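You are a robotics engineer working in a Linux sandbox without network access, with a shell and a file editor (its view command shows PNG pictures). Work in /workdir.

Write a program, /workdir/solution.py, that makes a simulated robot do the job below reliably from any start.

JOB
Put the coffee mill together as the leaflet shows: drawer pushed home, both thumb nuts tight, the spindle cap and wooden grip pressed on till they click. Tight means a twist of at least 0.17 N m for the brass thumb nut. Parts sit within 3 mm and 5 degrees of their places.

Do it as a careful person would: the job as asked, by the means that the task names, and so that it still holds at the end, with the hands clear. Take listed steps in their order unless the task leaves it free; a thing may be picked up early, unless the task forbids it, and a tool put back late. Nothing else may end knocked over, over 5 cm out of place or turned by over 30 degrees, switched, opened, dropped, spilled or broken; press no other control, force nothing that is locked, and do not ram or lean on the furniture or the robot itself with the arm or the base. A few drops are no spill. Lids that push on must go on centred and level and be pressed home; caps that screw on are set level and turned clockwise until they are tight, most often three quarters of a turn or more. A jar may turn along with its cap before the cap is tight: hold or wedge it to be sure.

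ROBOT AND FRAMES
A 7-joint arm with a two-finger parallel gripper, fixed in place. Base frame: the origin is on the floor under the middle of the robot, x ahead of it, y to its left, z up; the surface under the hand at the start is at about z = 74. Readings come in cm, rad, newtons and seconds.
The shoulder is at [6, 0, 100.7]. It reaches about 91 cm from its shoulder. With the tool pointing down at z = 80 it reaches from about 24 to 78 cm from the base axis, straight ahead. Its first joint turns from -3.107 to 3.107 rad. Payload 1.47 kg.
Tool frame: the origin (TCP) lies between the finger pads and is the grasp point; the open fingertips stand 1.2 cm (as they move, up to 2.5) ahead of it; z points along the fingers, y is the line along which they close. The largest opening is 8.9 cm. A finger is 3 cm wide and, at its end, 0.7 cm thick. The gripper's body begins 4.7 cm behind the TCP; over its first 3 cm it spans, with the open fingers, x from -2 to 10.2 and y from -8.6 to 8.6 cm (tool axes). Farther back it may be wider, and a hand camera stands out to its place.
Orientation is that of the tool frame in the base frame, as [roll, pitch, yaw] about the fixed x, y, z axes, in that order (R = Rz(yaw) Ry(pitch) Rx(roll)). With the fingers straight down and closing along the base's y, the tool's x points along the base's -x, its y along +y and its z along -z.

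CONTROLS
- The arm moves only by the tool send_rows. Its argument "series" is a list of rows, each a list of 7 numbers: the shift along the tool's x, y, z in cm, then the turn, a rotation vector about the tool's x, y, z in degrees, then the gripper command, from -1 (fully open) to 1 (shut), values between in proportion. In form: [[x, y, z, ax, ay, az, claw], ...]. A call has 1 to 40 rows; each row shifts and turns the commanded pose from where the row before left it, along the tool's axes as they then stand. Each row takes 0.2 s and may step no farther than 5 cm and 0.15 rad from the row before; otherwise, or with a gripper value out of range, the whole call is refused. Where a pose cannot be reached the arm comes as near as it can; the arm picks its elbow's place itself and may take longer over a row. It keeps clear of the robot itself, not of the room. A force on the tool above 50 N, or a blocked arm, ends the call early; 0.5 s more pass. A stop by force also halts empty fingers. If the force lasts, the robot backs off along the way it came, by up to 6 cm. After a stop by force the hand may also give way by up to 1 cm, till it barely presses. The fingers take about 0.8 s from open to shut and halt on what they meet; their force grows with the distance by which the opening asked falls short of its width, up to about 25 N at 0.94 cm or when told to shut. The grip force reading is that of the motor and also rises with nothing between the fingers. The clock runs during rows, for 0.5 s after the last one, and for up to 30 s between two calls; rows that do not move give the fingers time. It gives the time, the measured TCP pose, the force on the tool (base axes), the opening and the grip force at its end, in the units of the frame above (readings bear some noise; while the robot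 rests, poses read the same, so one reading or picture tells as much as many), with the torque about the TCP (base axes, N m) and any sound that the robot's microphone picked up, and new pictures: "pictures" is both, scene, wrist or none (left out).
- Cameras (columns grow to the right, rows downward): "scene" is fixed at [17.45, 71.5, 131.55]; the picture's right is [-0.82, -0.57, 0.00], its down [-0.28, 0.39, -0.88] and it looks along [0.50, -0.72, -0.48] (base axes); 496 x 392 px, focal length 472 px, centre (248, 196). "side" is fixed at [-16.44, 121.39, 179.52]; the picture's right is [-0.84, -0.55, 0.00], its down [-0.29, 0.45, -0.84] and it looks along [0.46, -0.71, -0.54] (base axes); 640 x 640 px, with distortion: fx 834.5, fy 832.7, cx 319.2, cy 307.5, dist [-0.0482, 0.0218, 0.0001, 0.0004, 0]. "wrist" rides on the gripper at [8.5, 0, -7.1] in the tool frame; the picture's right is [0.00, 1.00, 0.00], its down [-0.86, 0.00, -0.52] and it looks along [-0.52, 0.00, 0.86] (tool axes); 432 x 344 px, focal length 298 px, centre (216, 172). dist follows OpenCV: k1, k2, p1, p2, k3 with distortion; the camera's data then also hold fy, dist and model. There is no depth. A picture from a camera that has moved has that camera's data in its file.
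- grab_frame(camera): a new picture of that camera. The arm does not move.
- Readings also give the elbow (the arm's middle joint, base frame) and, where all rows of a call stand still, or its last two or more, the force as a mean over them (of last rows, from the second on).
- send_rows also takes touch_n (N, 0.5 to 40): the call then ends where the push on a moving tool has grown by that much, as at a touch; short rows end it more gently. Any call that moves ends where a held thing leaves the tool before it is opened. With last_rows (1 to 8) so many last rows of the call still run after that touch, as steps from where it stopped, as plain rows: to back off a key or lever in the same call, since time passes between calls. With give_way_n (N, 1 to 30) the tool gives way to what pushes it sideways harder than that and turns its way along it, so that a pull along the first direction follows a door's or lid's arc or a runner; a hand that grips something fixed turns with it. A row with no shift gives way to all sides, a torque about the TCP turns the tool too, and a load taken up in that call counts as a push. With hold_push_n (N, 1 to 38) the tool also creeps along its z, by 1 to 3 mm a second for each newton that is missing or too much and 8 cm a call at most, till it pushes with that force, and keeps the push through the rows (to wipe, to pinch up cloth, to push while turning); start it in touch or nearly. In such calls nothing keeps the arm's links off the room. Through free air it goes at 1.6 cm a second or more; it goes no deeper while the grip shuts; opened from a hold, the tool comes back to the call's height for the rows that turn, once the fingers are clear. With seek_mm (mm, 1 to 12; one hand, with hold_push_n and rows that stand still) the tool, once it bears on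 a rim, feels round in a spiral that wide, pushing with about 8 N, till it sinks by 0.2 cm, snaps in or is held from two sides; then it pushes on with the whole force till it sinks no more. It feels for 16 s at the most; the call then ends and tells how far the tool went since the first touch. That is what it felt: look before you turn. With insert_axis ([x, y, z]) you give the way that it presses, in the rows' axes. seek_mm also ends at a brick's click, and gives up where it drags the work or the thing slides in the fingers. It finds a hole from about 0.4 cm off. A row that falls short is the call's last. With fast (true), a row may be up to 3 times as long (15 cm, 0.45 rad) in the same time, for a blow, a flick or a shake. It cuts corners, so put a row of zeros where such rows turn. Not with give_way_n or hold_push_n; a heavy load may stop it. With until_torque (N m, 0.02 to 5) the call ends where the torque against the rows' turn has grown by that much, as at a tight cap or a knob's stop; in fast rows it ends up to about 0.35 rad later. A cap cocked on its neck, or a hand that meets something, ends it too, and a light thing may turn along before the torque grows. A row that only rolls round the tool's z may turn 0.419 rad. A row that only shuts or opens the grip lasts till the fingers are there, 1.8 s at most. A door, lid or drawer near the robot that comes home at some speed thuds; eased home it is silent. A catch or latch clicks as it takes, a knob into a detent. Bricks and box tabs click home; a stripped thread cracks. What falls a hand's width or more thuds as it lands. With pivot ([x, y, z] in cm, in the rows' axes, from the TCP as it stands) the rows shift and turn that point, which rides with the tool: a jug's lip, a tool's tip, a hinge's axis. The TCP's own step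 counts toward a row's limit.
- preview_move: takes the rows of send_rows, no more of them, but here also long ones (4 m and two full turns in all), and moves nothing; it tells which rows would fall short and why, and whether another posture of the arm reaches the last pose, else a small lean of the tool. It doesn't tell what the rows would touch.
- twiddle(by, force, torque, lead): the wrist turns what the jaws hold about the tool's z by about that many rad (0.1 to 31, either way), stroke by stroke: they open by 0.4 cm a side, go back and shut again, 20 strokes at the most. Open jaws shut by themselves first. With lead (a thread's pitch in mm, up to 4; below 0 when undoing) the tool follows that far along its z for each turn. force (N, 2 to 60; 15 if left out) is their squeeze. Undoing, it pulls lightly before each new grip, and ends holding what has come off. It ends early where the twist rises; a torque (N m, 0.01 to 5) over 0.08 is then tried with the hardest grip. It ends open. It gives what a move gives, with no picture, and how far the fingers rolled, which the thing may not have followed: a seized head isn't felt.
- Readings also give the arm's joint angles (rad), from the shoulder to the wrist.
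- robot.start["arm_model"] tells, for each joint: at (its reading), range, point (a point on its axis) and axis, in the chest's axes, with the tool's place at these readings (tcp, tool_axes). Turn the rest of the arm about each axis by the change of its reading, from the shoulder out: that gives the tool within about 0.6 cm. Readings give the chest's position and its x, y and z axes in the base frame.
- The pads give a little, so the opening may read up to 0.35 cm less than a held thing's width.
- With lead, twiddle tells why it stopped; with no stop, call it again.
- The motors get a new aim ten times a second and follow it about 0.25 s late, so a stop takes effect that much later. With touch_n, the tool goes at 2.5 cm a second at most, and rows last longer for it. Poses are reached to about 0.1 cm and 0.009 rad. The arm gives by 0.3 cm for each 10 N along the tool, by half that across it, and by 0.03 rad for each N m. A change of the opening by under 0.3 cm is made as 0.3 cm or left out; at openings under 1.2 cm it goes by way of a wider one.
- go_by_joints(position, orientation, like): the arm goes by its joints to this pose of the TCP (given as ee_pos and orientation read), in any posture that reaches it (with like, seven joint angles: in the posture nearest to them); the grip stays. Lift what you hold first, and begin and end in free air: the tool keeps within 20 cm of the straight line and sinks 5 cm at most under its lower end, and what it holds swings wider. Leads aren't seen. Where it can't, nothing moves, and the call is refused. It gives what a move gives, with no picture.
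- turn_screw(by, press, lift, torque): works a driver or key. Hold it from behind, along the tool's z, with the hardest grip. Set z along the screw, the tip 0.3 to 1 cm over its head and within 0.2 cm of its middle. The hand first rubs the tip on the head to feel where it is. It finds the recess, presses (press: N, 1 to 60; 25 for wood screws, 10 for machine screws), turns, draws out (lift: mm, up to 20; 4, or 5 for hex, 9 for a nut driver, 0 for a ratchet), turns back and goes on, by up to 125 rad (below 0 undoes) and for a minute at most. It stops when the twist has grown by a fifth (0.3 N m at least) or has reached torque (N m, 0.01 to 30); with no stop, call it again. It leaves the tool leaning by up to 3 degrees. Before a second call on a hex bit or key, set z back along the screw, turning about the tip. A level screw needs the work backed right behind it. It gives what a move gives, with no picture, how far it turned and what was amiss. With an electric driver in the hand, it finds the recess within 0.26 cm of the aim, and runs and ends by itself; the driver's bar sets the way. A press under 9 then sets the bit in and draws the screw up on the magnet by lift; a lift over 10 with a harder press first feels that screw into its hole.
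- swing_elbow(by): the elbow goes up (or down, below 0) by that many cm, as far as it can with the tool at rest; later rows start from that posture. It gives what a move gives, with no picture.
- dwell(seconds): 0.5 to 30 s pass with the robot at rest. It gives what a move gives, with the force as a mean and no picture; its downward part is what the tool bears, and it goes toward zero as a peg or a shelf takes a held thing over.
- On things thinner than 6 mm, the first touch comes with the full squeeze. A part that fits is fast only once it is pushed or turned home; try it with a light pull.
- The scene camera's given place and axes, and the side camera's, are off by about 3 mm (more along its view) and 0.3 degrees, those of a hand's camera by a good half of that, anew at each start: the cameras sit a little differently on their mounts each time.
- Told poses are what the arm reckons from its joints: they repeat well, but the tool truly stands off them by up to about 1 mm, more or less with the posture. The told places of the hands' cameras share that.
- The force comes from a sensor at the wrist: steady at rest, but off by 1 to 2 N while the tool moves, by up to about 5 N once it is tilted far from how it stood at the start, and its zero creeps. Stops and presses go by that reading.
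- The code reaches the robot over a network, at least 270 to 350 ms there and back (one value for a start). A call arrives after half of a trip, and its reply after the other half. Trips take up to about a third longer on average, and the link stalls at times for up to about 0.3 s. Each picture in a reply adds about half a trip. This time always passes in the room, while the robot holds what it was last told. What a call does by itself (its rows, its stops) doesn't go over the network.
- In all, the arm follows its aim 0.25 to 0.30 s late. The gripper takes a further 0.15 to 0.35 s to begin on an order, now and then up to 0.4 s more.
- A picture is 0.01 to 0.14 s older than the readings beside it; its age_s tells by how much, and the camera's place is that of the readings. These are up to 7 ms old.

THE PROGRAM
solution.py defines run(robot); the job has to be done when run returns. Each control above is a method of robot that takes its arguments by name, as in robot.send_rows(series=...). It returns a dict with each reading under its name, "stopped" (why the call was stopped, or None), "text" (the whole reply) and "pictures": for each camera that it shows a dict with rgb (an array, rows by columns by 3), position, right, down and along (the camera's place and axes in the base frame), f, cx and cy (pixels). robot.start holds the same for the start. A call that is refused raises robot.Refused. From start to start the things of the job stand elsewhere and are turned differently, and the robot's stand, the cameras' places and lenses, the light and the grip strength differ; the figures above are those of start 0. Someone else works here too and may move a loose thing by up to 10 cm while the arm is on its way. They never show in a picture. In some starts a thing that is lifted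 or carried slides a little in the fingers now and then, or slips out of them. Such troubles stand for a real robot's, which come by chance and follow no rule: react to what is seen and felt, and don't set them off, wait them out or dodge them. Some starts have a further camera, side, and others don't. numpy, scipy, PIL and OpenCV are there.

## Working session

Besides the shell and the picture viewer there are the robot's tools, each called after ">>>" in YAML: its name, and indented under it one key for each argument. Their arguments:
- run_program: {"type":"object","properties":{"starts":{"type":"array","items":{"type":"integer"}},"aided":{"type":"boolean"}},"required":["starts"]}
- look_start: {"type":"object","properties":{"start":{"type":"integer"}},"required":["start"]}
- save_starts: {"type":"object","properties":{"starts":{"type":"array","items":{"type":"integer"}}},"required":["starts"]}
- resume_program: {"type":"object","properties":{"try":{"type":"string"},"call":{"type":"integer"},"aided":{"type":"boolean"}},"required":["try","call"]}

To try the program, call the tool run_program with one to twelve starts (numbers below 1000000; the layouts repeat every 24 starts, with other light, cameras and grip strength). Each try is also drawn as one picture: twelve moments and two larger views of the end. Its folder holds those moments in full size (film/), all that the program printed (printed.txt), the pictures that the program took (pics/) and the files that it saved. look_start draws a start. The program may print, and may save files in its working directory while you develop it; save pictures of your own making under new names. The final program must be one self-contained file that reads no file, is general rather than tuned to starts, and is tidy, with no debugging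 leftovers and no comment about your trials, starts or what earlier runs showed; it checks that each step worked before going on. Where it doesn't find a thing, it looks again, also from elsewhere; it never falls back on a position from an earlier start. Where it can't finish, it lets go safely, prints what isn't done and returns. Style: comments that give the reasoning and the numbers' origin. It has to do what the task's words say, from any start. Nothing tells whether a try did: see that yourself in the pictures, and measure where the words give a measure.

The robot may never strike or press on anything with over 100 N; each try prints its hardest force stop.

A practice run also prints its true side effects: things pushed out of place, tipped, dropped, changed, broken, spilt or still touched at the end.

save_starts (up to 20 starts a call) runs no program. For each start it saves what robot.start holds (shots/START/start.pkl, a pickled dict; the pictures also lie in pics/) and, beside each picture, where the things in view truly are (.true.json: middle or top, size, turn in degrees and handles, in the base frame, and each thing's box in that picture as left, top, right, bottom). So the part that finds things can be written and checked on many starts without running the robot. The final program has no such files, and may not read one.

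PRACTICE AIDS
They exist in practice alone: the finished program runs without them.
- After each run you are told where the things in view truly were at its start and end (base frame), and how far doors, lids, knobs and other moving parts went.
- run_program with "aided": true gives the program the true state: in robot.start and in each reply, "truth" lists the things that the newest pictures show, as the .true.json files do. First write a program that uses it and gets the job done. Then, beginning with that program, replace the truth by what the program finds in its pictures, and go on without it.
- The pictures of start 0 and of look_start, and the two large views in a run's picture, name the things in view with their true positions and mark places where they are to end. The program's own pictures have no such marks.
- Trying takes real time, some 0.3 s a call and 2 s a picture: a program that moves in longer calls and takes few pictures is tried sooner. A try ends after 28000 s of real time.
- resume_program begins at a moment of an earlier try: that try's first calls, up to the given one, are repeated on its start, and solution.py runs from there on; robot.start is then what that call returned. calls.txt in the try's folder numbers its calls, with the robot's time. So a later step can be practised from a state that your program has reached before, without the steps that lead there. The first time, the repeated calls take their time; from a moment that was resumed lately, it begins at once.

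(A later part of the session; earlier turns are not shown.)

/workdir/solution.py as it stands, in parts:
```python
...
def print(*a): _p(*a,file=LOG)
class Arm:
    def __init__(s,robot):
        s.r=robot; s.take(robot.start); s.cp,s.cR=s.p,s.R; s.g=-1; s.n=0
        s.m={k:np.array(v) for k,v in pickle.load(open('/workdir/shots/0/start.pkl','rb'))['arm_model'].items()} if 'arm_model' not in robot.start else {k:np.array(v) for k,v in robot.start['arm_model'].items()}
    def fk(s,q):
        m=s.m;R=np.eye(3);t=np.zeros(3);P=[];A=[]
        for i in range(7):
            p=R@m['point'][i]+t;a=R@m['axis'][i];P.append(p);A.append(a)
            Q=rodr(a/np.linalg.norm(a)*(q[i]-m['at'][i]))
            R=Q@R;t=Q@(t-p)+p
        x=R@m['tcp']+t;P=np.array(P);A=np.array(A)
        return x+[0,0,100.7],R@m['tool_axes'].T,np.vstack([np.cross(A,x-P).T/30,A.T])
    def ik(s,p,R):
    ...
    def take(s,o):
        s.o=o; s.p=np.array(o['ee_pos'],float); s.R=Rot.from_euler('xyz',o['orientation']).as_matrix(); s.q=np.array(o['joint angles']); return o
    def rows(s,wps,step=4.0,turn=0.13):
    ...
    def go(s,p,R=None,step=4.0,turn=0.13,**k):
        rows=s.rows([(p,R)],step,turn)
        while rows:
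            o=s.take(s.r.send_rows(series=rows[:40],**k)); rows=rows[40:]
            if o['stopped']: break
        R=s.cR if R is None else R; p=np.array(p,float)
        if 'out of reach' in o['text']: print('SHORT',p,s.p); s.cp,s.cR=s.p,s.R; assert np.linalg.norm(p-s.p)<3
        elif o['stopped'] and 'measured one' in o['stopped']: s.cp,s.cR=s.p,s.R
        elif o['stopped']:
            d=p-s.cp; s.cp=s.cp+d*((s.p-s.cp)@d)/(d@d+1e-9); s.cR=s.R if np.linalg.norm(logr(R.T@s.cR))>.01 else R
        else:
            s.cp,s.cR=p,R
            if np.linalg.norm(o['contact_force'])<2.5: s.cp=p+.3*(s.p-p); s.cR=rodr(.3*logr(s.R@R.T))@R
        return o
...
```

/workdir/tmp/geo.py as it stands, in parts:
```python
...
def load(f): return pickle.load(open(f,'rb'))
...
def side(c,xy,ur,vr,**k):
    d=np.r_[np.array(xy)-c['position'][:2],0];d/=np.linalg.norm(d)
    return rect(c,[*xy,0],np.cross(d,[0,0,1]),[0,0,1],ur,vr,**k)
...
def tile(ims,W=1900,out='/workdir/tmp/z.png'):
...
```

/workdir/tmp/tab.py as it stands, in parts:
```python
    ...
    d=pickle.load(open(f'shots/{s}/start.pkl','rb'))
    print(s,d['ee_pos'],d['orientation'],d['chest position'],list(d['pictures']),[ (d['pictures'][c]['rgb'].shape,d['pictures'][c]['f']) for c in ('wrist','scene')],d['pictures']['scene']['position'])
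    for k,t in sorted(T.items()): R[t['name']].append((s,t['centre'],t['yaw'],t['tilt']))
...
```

View /workdir/tmp/z.png

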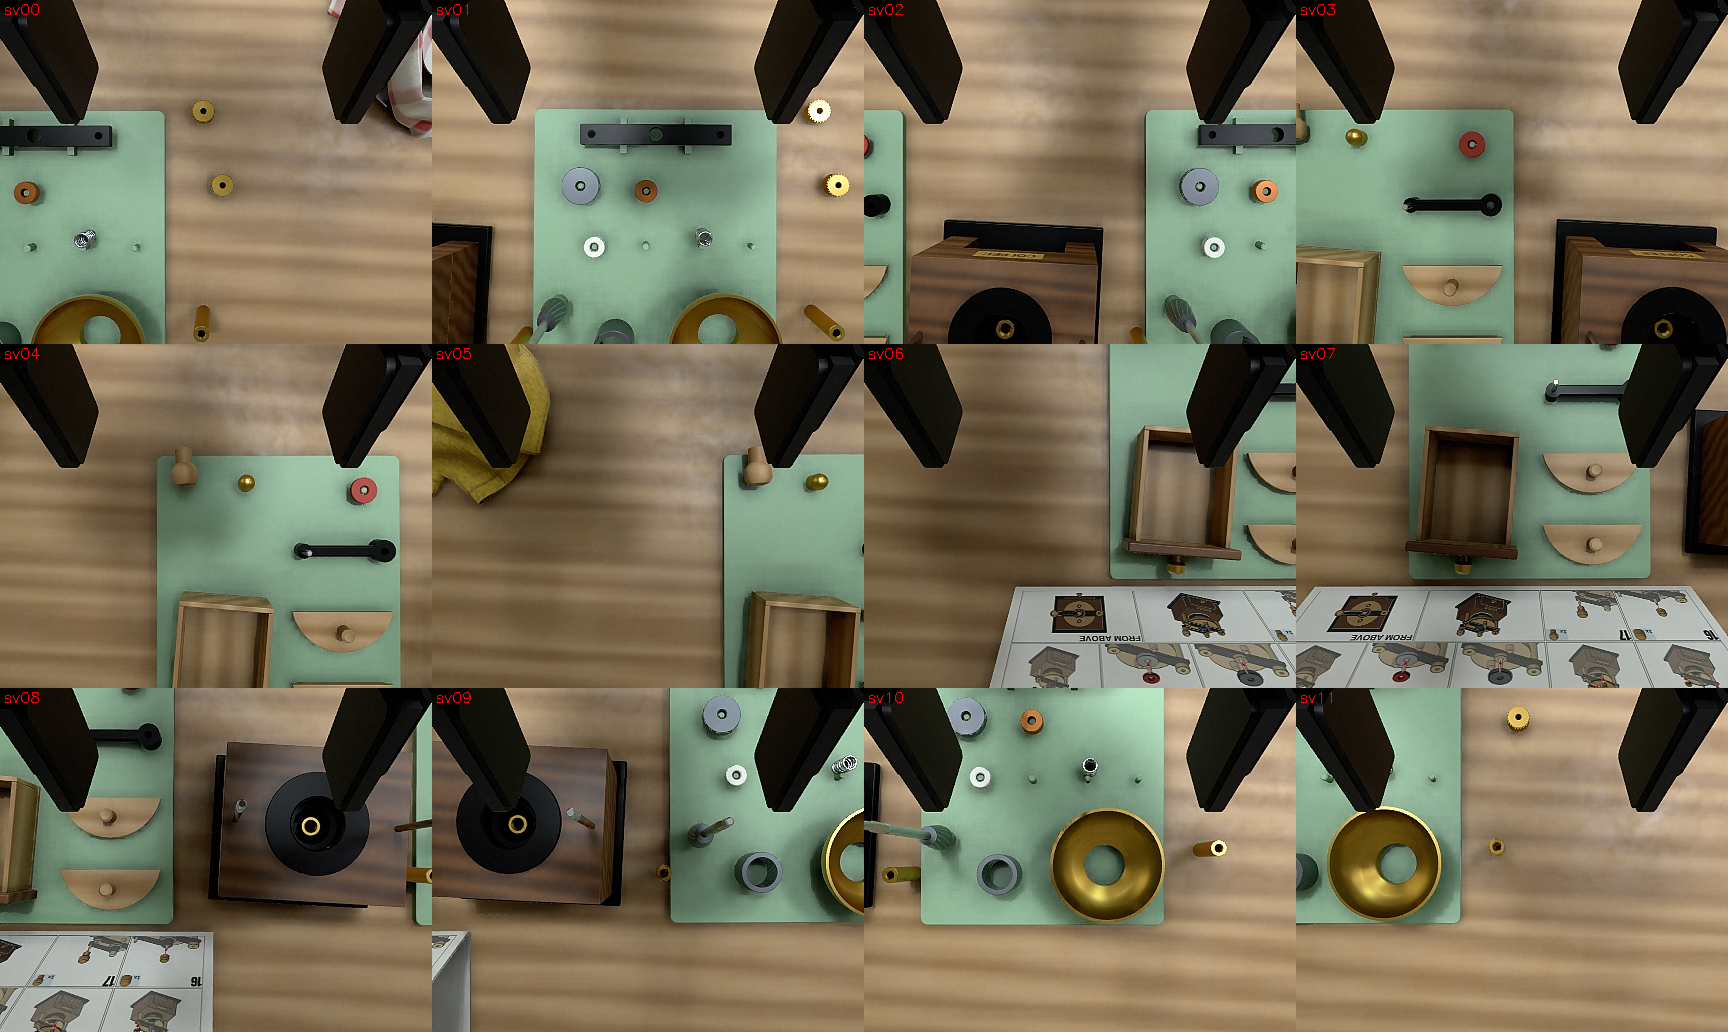

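View /workdir/tmp/z2.png

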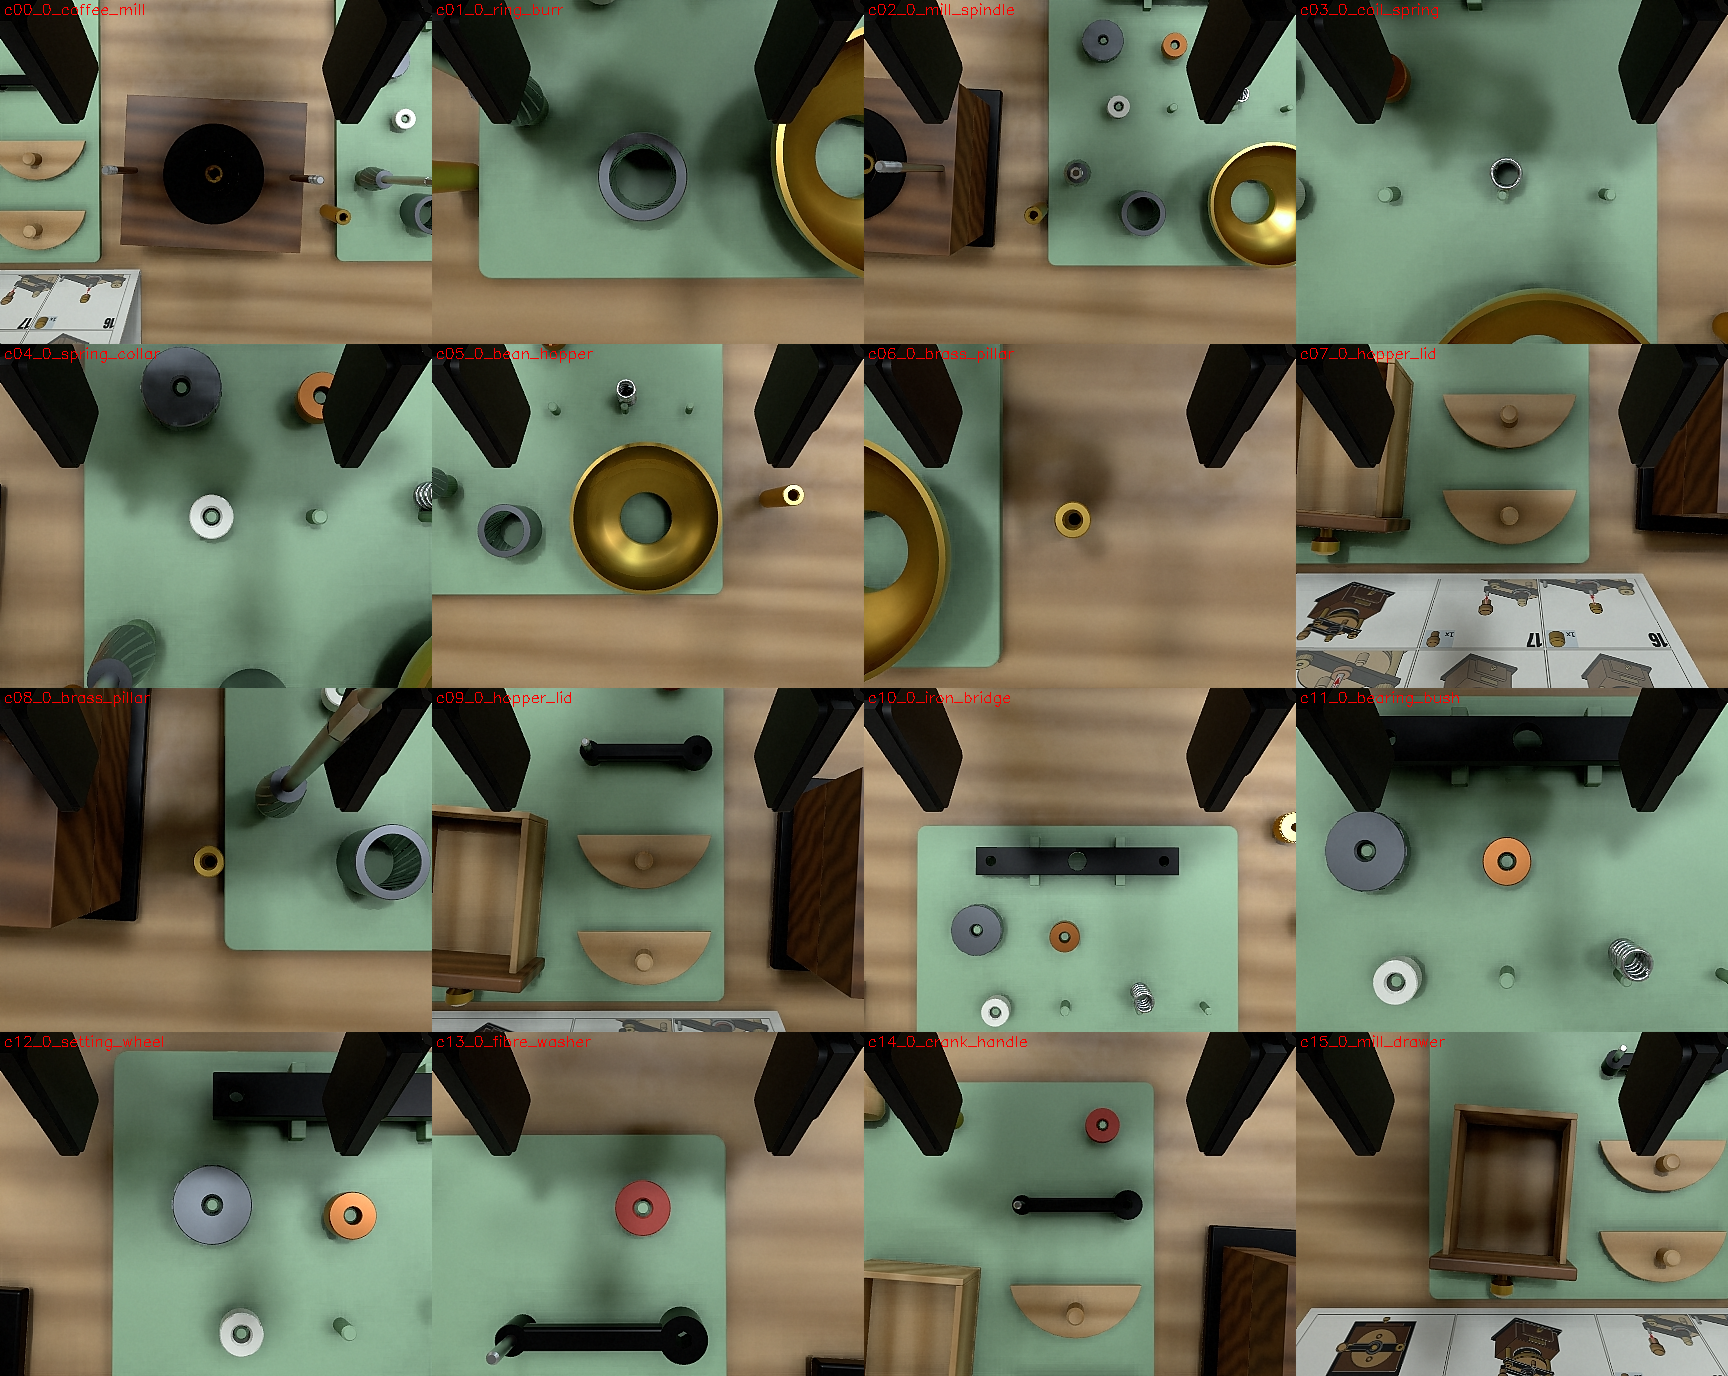

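```bash
mkdir -p /workdir/src /workdir/dev; cd /workdir/src
cat > a_base.py <<'EOF'
"""Put the coffee mill together as its leaflet shows.

Every thing of the job has a small solid model.  The wrist camera's sharp edges
are fitted to these models, which tells where a part lies, how it sits in the
fingers and whether it has gone home; the same models keep the hand clear of
the other things.  Lengths are in cm, angles in degrees, joint angles in rad,
and a pose is a 4 x 4 matrix in the robot's base frame.
"""
import heapq
import itertools
from functools import cached_property, lru_cache

import cv2
import numpy as np
from scipy import ndimage
from scipy.spatial import cKDTree
from scipy.spatial.transform import Rotation

cv2.setNumThreads(1)

TABLE = 74.0                    # the table's top, from the task
X, Y, Z = np.eye(3)


# ---------------------------------------------------------------- poses

def shift(x=0.0, y=0.0, z=0.0):
    pose = np.eye(4)
    pose[:3, 3] = x, y, z
    return pose


def turn(axis, degrees, about=(0, 0, 0)):
    """A turn round an axis that runs through the point `about`."""
    pose = np.eye(4)
    pose[:3, :3] = cv2.Rodrigues(unit(axis) * np.radians(degrees))[0]
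    pose[:3, 3] = about - pose[:3, :3] @ about
    return pose


def nudge(step, about=(0, 0, 0)):
    """Six numbers as a pose: a shift, and a rotation vector (rad) at `about`."""
    pose = np.eye(4)
    pose[:3, :3] = cv2.Rodrigues(np.array(step[3:6], float))[0]
    pose[:3, 3] = step[:3] + about - pose[:3, :3] @ about
    return pose


def inverse(pose):
    return np.linalg.inv(pose)


def carry(pose, points):
    """Points in a pose's frame, given in the frame that the pose stands in."""
    return np.asarray(points, float) @ pose[:3, :3].T + pose[:3, 3]


def length(vectors):
    return np.linalg.norm(vectors, axis=-1)


def unit(vectors):
    vectors = np.asarray(vectors, float)
    return vectors / np.maximum(length(vectors), 1e-12)[..., None]


def rotation_vector(matrices):
    return Rotation.from_matrix(matrices[..., :3, :3]).as_rotvec()


def angle_between(a, b):
    return np.degrees(np.arccos(np.clip(np.sum(unit(a) * unit(b), -1), -1, 1)))


def heading(vector):
    return float(np.degrees(np.arctan2(vector[1], vector[0])))


def wrap(degrees, period=360.0):
    return (degrees + period / 2) % period - period / 2


def hand_down(yaw=0.0, pitch=0.0):
    """Fingers down, the camera on the side that `yaw` points to; a pitch
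    swings the fingertips toward that side."""
    return turn(Z, yaw) @ turn(Y, -pitch) @ np.diag([1.0, -1, -1, 1])


class Trouble(Exception):
    """A step did not go as planned; the message says what was seen or felt."""
EOF
cat > b_arm.py <<'EOF'


# ---------------------------------------------------------------- the arm

WIDEST = 8.89                   # the fingers' largest opening


def finger_reach(opening):
    """How far the fingertips stand ahead of the TCP.  They swing on links, so
    this changes with the opening; measured by touching the table."""
    return float(np.interp(opening, [0, 1.1, 2.2, 3.6, 5.3, 7.07, WIDEST],
                           [2.47, 2.54, 2.57, 2.45, 2.25, 1.87, 1.25]))


class Arm:
    """The robot's controls in terms of poses, and the arm's kinematics."""

    def __init__(self, robot):
        self.robot = robot
        model = {key: np.array(value, float)
                 for key, value in robot.start["arm_model"].items()}
        chest = shift(*robot.start["chest position"])
        chest[:3, :3] = np.transpose(robot.start["chest axes"])
        self.zero, self.limits = model["at"], model["range"]
        self.pivots = carry(chest, model["point"])
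        self.axes = unit(model["axis"] @ chest[:3, :3].T)
        tool = shift(*model["tcp"])
        tool[:3, :3] = Rotation.from_matrix(model["tool_axes"].T).as_matrix()
        self.tool = chest @ tool
        self.shoulder = self.pivots[1]
        self.claw = -1.0
        self.read(robot.start)
        self.aim = self.pose

    def read(self, reply):
        self.pose = shift(*reply["ee_pos"])
        self.pose[:3, :3] = Rotation.from_euler("xyz", reply["orientation"]).as_matrix()
        self.joints = np.array(reply["joint angles"], float)
        self.opening = reply["opening"]
        self.force = np.array(reply["contact_force"], float)
        self.stopped = reply["stopped"] or ""
        self.text = reply["text"]

    def forward(self, joints):
        """Tool poses, and each joint's pivot and axis, for rows of joint angles."""
        joints = np.atleast_2d(joints)
        link = np.tile(np.eye(4), (len(joints), 1, 1))
        pivots, axes = [], []
        for pivot, axis, angle in zip(self.pivots, self.axes, (joints - self.zero).T):
            pivots.append(link[:, :3, :3] @ pivot + link[:, :3, 3])
            axes.append(link[:, :3, :3] @ axis)
            step = np.tile(np.eye(4), (len(joints), 1, 1))
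            step[:, :3, :3] = Rotation.from_rotvec(np.outer(angle, axis)).as_matrix()
            step[:, :3, 3] = pivot - step[:, :3, :3] @ pivot
            link = link @ step
        return link @ self.tool, np.stack(pivots, 1), np.stack(axes, 1)

    def solve(self, poses):
        """Joint angles for tool poses, and which of them can be reached.  The
        third joint stays at zero, which keeps the elbow up, away from the table."""
        poses = np.reshape(poses, (-1, 4, 4))
        wrist = poses[:, :3, 3] - 22 * poses[:, :3, 2] - self.shoulder
        joints = np.tile([0, 0.2, 0, 1.3, 0, 1.1, 0], (len(poses), 1))
        joints[:, 0] = np.arctan2(wrist[:, 1], wrist[:, 0])
        rest = np.swapaxes(self.forward(joints)[0], 1, 2)[:, :3, :3] @ poses[:, :3, :3]
        joints[:, 6] = np.arctan2(rest[:, 1, 0] - rest[:, 0, 1], rest[:, 0, 0] + rest[:, 1, 1])
        todo = np.arange(len(poses))
        for _ in range(40):     # damped least squares; 30 cm weigh as much as 1 rad
            now, pivots, axes = self.forward(joints[todo])
            miss = np.c_[(poses[todo, :3, 3] - now[:, :3, 3]) / 30, rotation_vector(
                poses[todo, :3, :3] @ np.swapaxes(now[:, :3, :3], 1, 2))]
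            slope = np.concatenate([np.cross(axes, now[:, None, :3, 3] - pivots) / 30, axes], 2)
            slope[:, 2] = 0
            step = (slope @ np.linalg.solve(np.swapaxes(slope, 1, 2) @ slope + 1e-3 * np.eye(6),
                                            miss[..., None]))[..., 0]
            joints[todo] += step / np.maximum(1, np.abs(step).max(1) / 0.4)[:, None]
            todo = todo[length(miss) > 5e-4]
            if not len(todo):
                break
        joints[:, 6] = wrap(joints[:, 6], 2 * np.pi)
        reached = ((joints > self.limits[:, 0] + 0.06) & (joints < self.limits[:, 1] - 0.06)).all(1)
        reached &= (joints[:, 3] < 2.75) & (np.abs(joints[:, 4]) < 1.9)  # not stretched, not flipped
        reached[todo] = False
        return joints, reached

    def jump(self, pose, joints):
        """Go through free air by the joints."""
        self.read(self.robot.go_by_joints(
            position=pose[:3, 3].tolist(), like=joints.tolist(),
            orientation=Rotation.from_matrix(pose[:3, :3]).as_euler("xyz").tolist()))
        self.aim = self.pose

    def rows(self, start, goal, step, degrees):
        """Rows for a straight move, in even steps no longer than those given."""
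        way = goal[:3, 3] - start[:3, 3]
        spin = rotation_vector(start[:3, :3].T @ goal[:3, :3])
        count = int(max(1, np.ceil(length(way) / step), np.ceil(np.degrees(length(spin)) / degrees)))
        frames = start[:3, :3] @ Rotation.from_rotvec(np.outer(range(count), spin / count)).as_matrix()
        return [[*(way / count @ frame), *np.degrees(spin / count), self.claw] for frame in frames]

    def send(self, rows, **options):
        self.read(self.robot.send_rows(series=np.array(rows, float).tolist(), **options))

    def glide(self, *goals, step=3.0, degrees=7.0, **options):
        """Move straight through poses.  Rows add up from the commanded pose, not
        from the measured one, so that is tracked in `aim`.  True if not stopped."""
        start = self.aim
        rows = [row for a, b in zip((start,) + goals, goals) for row in self.rows(a, b, step, degrees)]
        for first in range(0, len(rows), 40):
            self.send(rows[first:first + 40], **options)
            if self.stopped or "out of reach" in self.text:
                self.aim = self.pose
                return False
        self.aim = self.pose if "hold_push_n" in options else goals[-1]
        return True

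    def set_claw(self, opening):
        """The opening that the next rows will ask for; 0 is the full squeeze."""
        self.claw = float(np.clip(1 - 2 * opening / WIDEST, -1, 1))

    def grip(self, opening):
        self.set_claw(opening)
        self.send([[0, 0, 0, 0, 0, 0, self.claw]])
EOF
cat > ../dev/collect.py <<'EOF'

import pickle
def run(robot):
    A=Arm(robot); out=[]; truth={}
    c=robot.start['pictures']['wrist']; cam=shift(*c['position']); cam[:3,:3]=np.array([c['right'],c['down'],c['along']]).T
    mount=inverse(A.pose)@cam
    log=open('log.txt','w',buffering=1)
    def shot(name,tool):
        q,ok=A.solve(tool)
        if not ok[0]: print(name,'no ik',file=log); return False
        try: A.jump(tool,q[0])
        except robot.Refused as e: print(name,'refused',e,file=log); return False
        o=robot.grab_frame(camera='wrist'); c=dict(o['pictures']['wrist'])
        c['png']=cv2.imencode('.png',c.pop('rgb'))[1]; c.update(name=name,tool=A.pose,opening=A.opening,truth=o['truth']); out.append(c)
        print(name,A.text.split('\n')[0][:60],np.round(A.pose[:3,3]-tool[:3,3],2),np.round(np.degrees(rotation_vector(inverse(tool)@A.pose)),2),np.round(A.joints-q[0],2),file=log)
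        for t in o['truth']: truth[t['name'],tuple(np.round(np.array(t['centre'][:2])/1.5))]=t
        return True
    def at(cpos,R):
        T=R.copy(); T[:3,3]=cpos-R[:3,:3]@mount[:3,3]; return T
    az=np.linspace(-54,54,9)
    if A.pose[1,3]>0: az=az[::-1]
    T=A.pose.copy(); T[2,3]=max(T[2,3],110); q,ok=A.solve(T); A.jump(T,q[0])
    for r,p,aa in ((58,20,az),(72,40,az[::-1])):
        for a in aa: shot(f'sv{r}_{a:.0f}',at(np.array([6+r*np.cos(np.radians(a)),r*np.sin(np.radians(a)),106]),hand_down(a,p)))
    def view(name,target,dist,yaw,pitch,zmin):
        R=hand_down(yaw,pitch); al=R[:3,:3]@mount[:3,2]
        for d in np.arange(dist,40,1.):
            T=at(np.array(target)-d*al,R)
            if T[2,3]>=zmin: break
        return shot(name,T)
    m=[t for t in truth.values() if t['name']=='coffee mill'][0]
    for y,p in ((-140,0),(-70,15),(0,30),(70,15),(140,0)): view(f'mill{y}',[*m['centre'][:2],84],20,y,p,97)
    things=sorted(truth.values(),key=lambda t:t['centre'][1])
    for t in things:
        if not any(k in t['name'] for k in ('nut','cap','grip','bush','spring','pillar','burr','spindle','crank h')): continue
        a=heading(np.array(t['centre'])-[6,0,0]); r=length(np.array(t['centre'][:2])-[6,0])
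        view('c_'+t['name'],t['centre'],20,a,15 if r<68 else 35,96.5)
    pickle.dump(dict(views=out,truth=list(truth.values())),open('data.pkl','wb'))
EOF
cd ..; cat src/a_base.py src/b_arm.py dev/collect.py > solution.py
cat > tmp/a.py <<'EOF'
import pickle,time,sys
sys.path.insert(0,'/workdir')
from solution import *
class R: start=pickle.load(open('/workdir/shots/0/start.pkl','rb'))
A=Arm(R)
np.set_printoptions(precision=2,suppress=True,linewidth=150)
P=np.array([shift(6+r,0,z)@hand_down(y,p) for r,z,y,p in [(55,78,0,0),(72,78,0,0),(50,96,90,0),(50,78,0,50),(50,78,180-10,50),(50,78,90,50),(50,78,0,-30),(50,78,90,-30),(80,78,0,30),(25,81,0,0),(50,94,90,65),(50,94,0,65),(35,78,90,60)]])
t=time.time();q,ok=A.solve(P);print(time.time()-t);print(np.c_[q,ok])
t=time.time();q,ok=A.solve(np.tile(P,(50,1,1)));print(time.time()-t)
EOF
python3 tmp/a.py
```

```text
0.0052433013916015625
[[-0.    0.52  0.    1.91 -0.    0.71 -0.    1.  ]
 [-0.    1.23  0.    0.64 -0.    1.27 -0.    1.  ]
 [-0.    0.11  0.    1.93  0.    1.1  -1.57  1.  ]
 [-0.    0.57  0.    2.62 -0.   -0.92  0.    1.  ]
 [-0.05  1.21  0.    0.77  0.1   2.03 -3.02  0.  ]
 [-0.32  0.62  0.    1.89  0.9   1.19 -2.49  1.  ]
 [-0.    0.76  0.    1.47 -0.    1.43 -0.    1.  ]
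 [ 0.18  0.47  0.    2.02 -0.69  0.88 -0.88  1.  ]
 [-0.    1.11  0.    1.07  0.    0.43 -0.    1.  ]
 [-0.   -0.47  0.    3.    0.    0.62 -0.    0.  ]
 [-0.42  0.45  0.    1.8   0.97  1.59 -2.35  1.  ]
 [-0.    0.13  0.    2.78 -0.   -0.9   0.    0.  ]
 [-0.5   0.42  0.    2.33  0.92  1.26 -2.79  1.  ]]
0.03188896179199219
```

```bash
cd /workdir; python3 - <<'EOF'
s=open('src/b_arm.py').read()
s=s.replace("""        reached &= (joints[:, 3] < 2.75) & (np.abs(joints[:, 4]) < 1.9)  # not stretched, not flipped
""","""        reached &= (joints[:, 3] > 0.62) & (joints[:, 3] < 2.9)     # the elbow is straight at 0.4
        reached &= np.abs(joints[:, 4]) < 1.9                       # the wrist is not flipped over
""")
open('src/b_arm.py','w').write(s)
EOF
cat src/a_base.py src/b_arm.py dev/collect.py > solution.py
(for i in $(seq 1 40); do sleep 15; free -m | sed -n 2p; ps aux --sort=-rss | head -3 | cut -c1-200; done > tmp/mem.txt 2>&1 &) 
```

```text
(no output)
```

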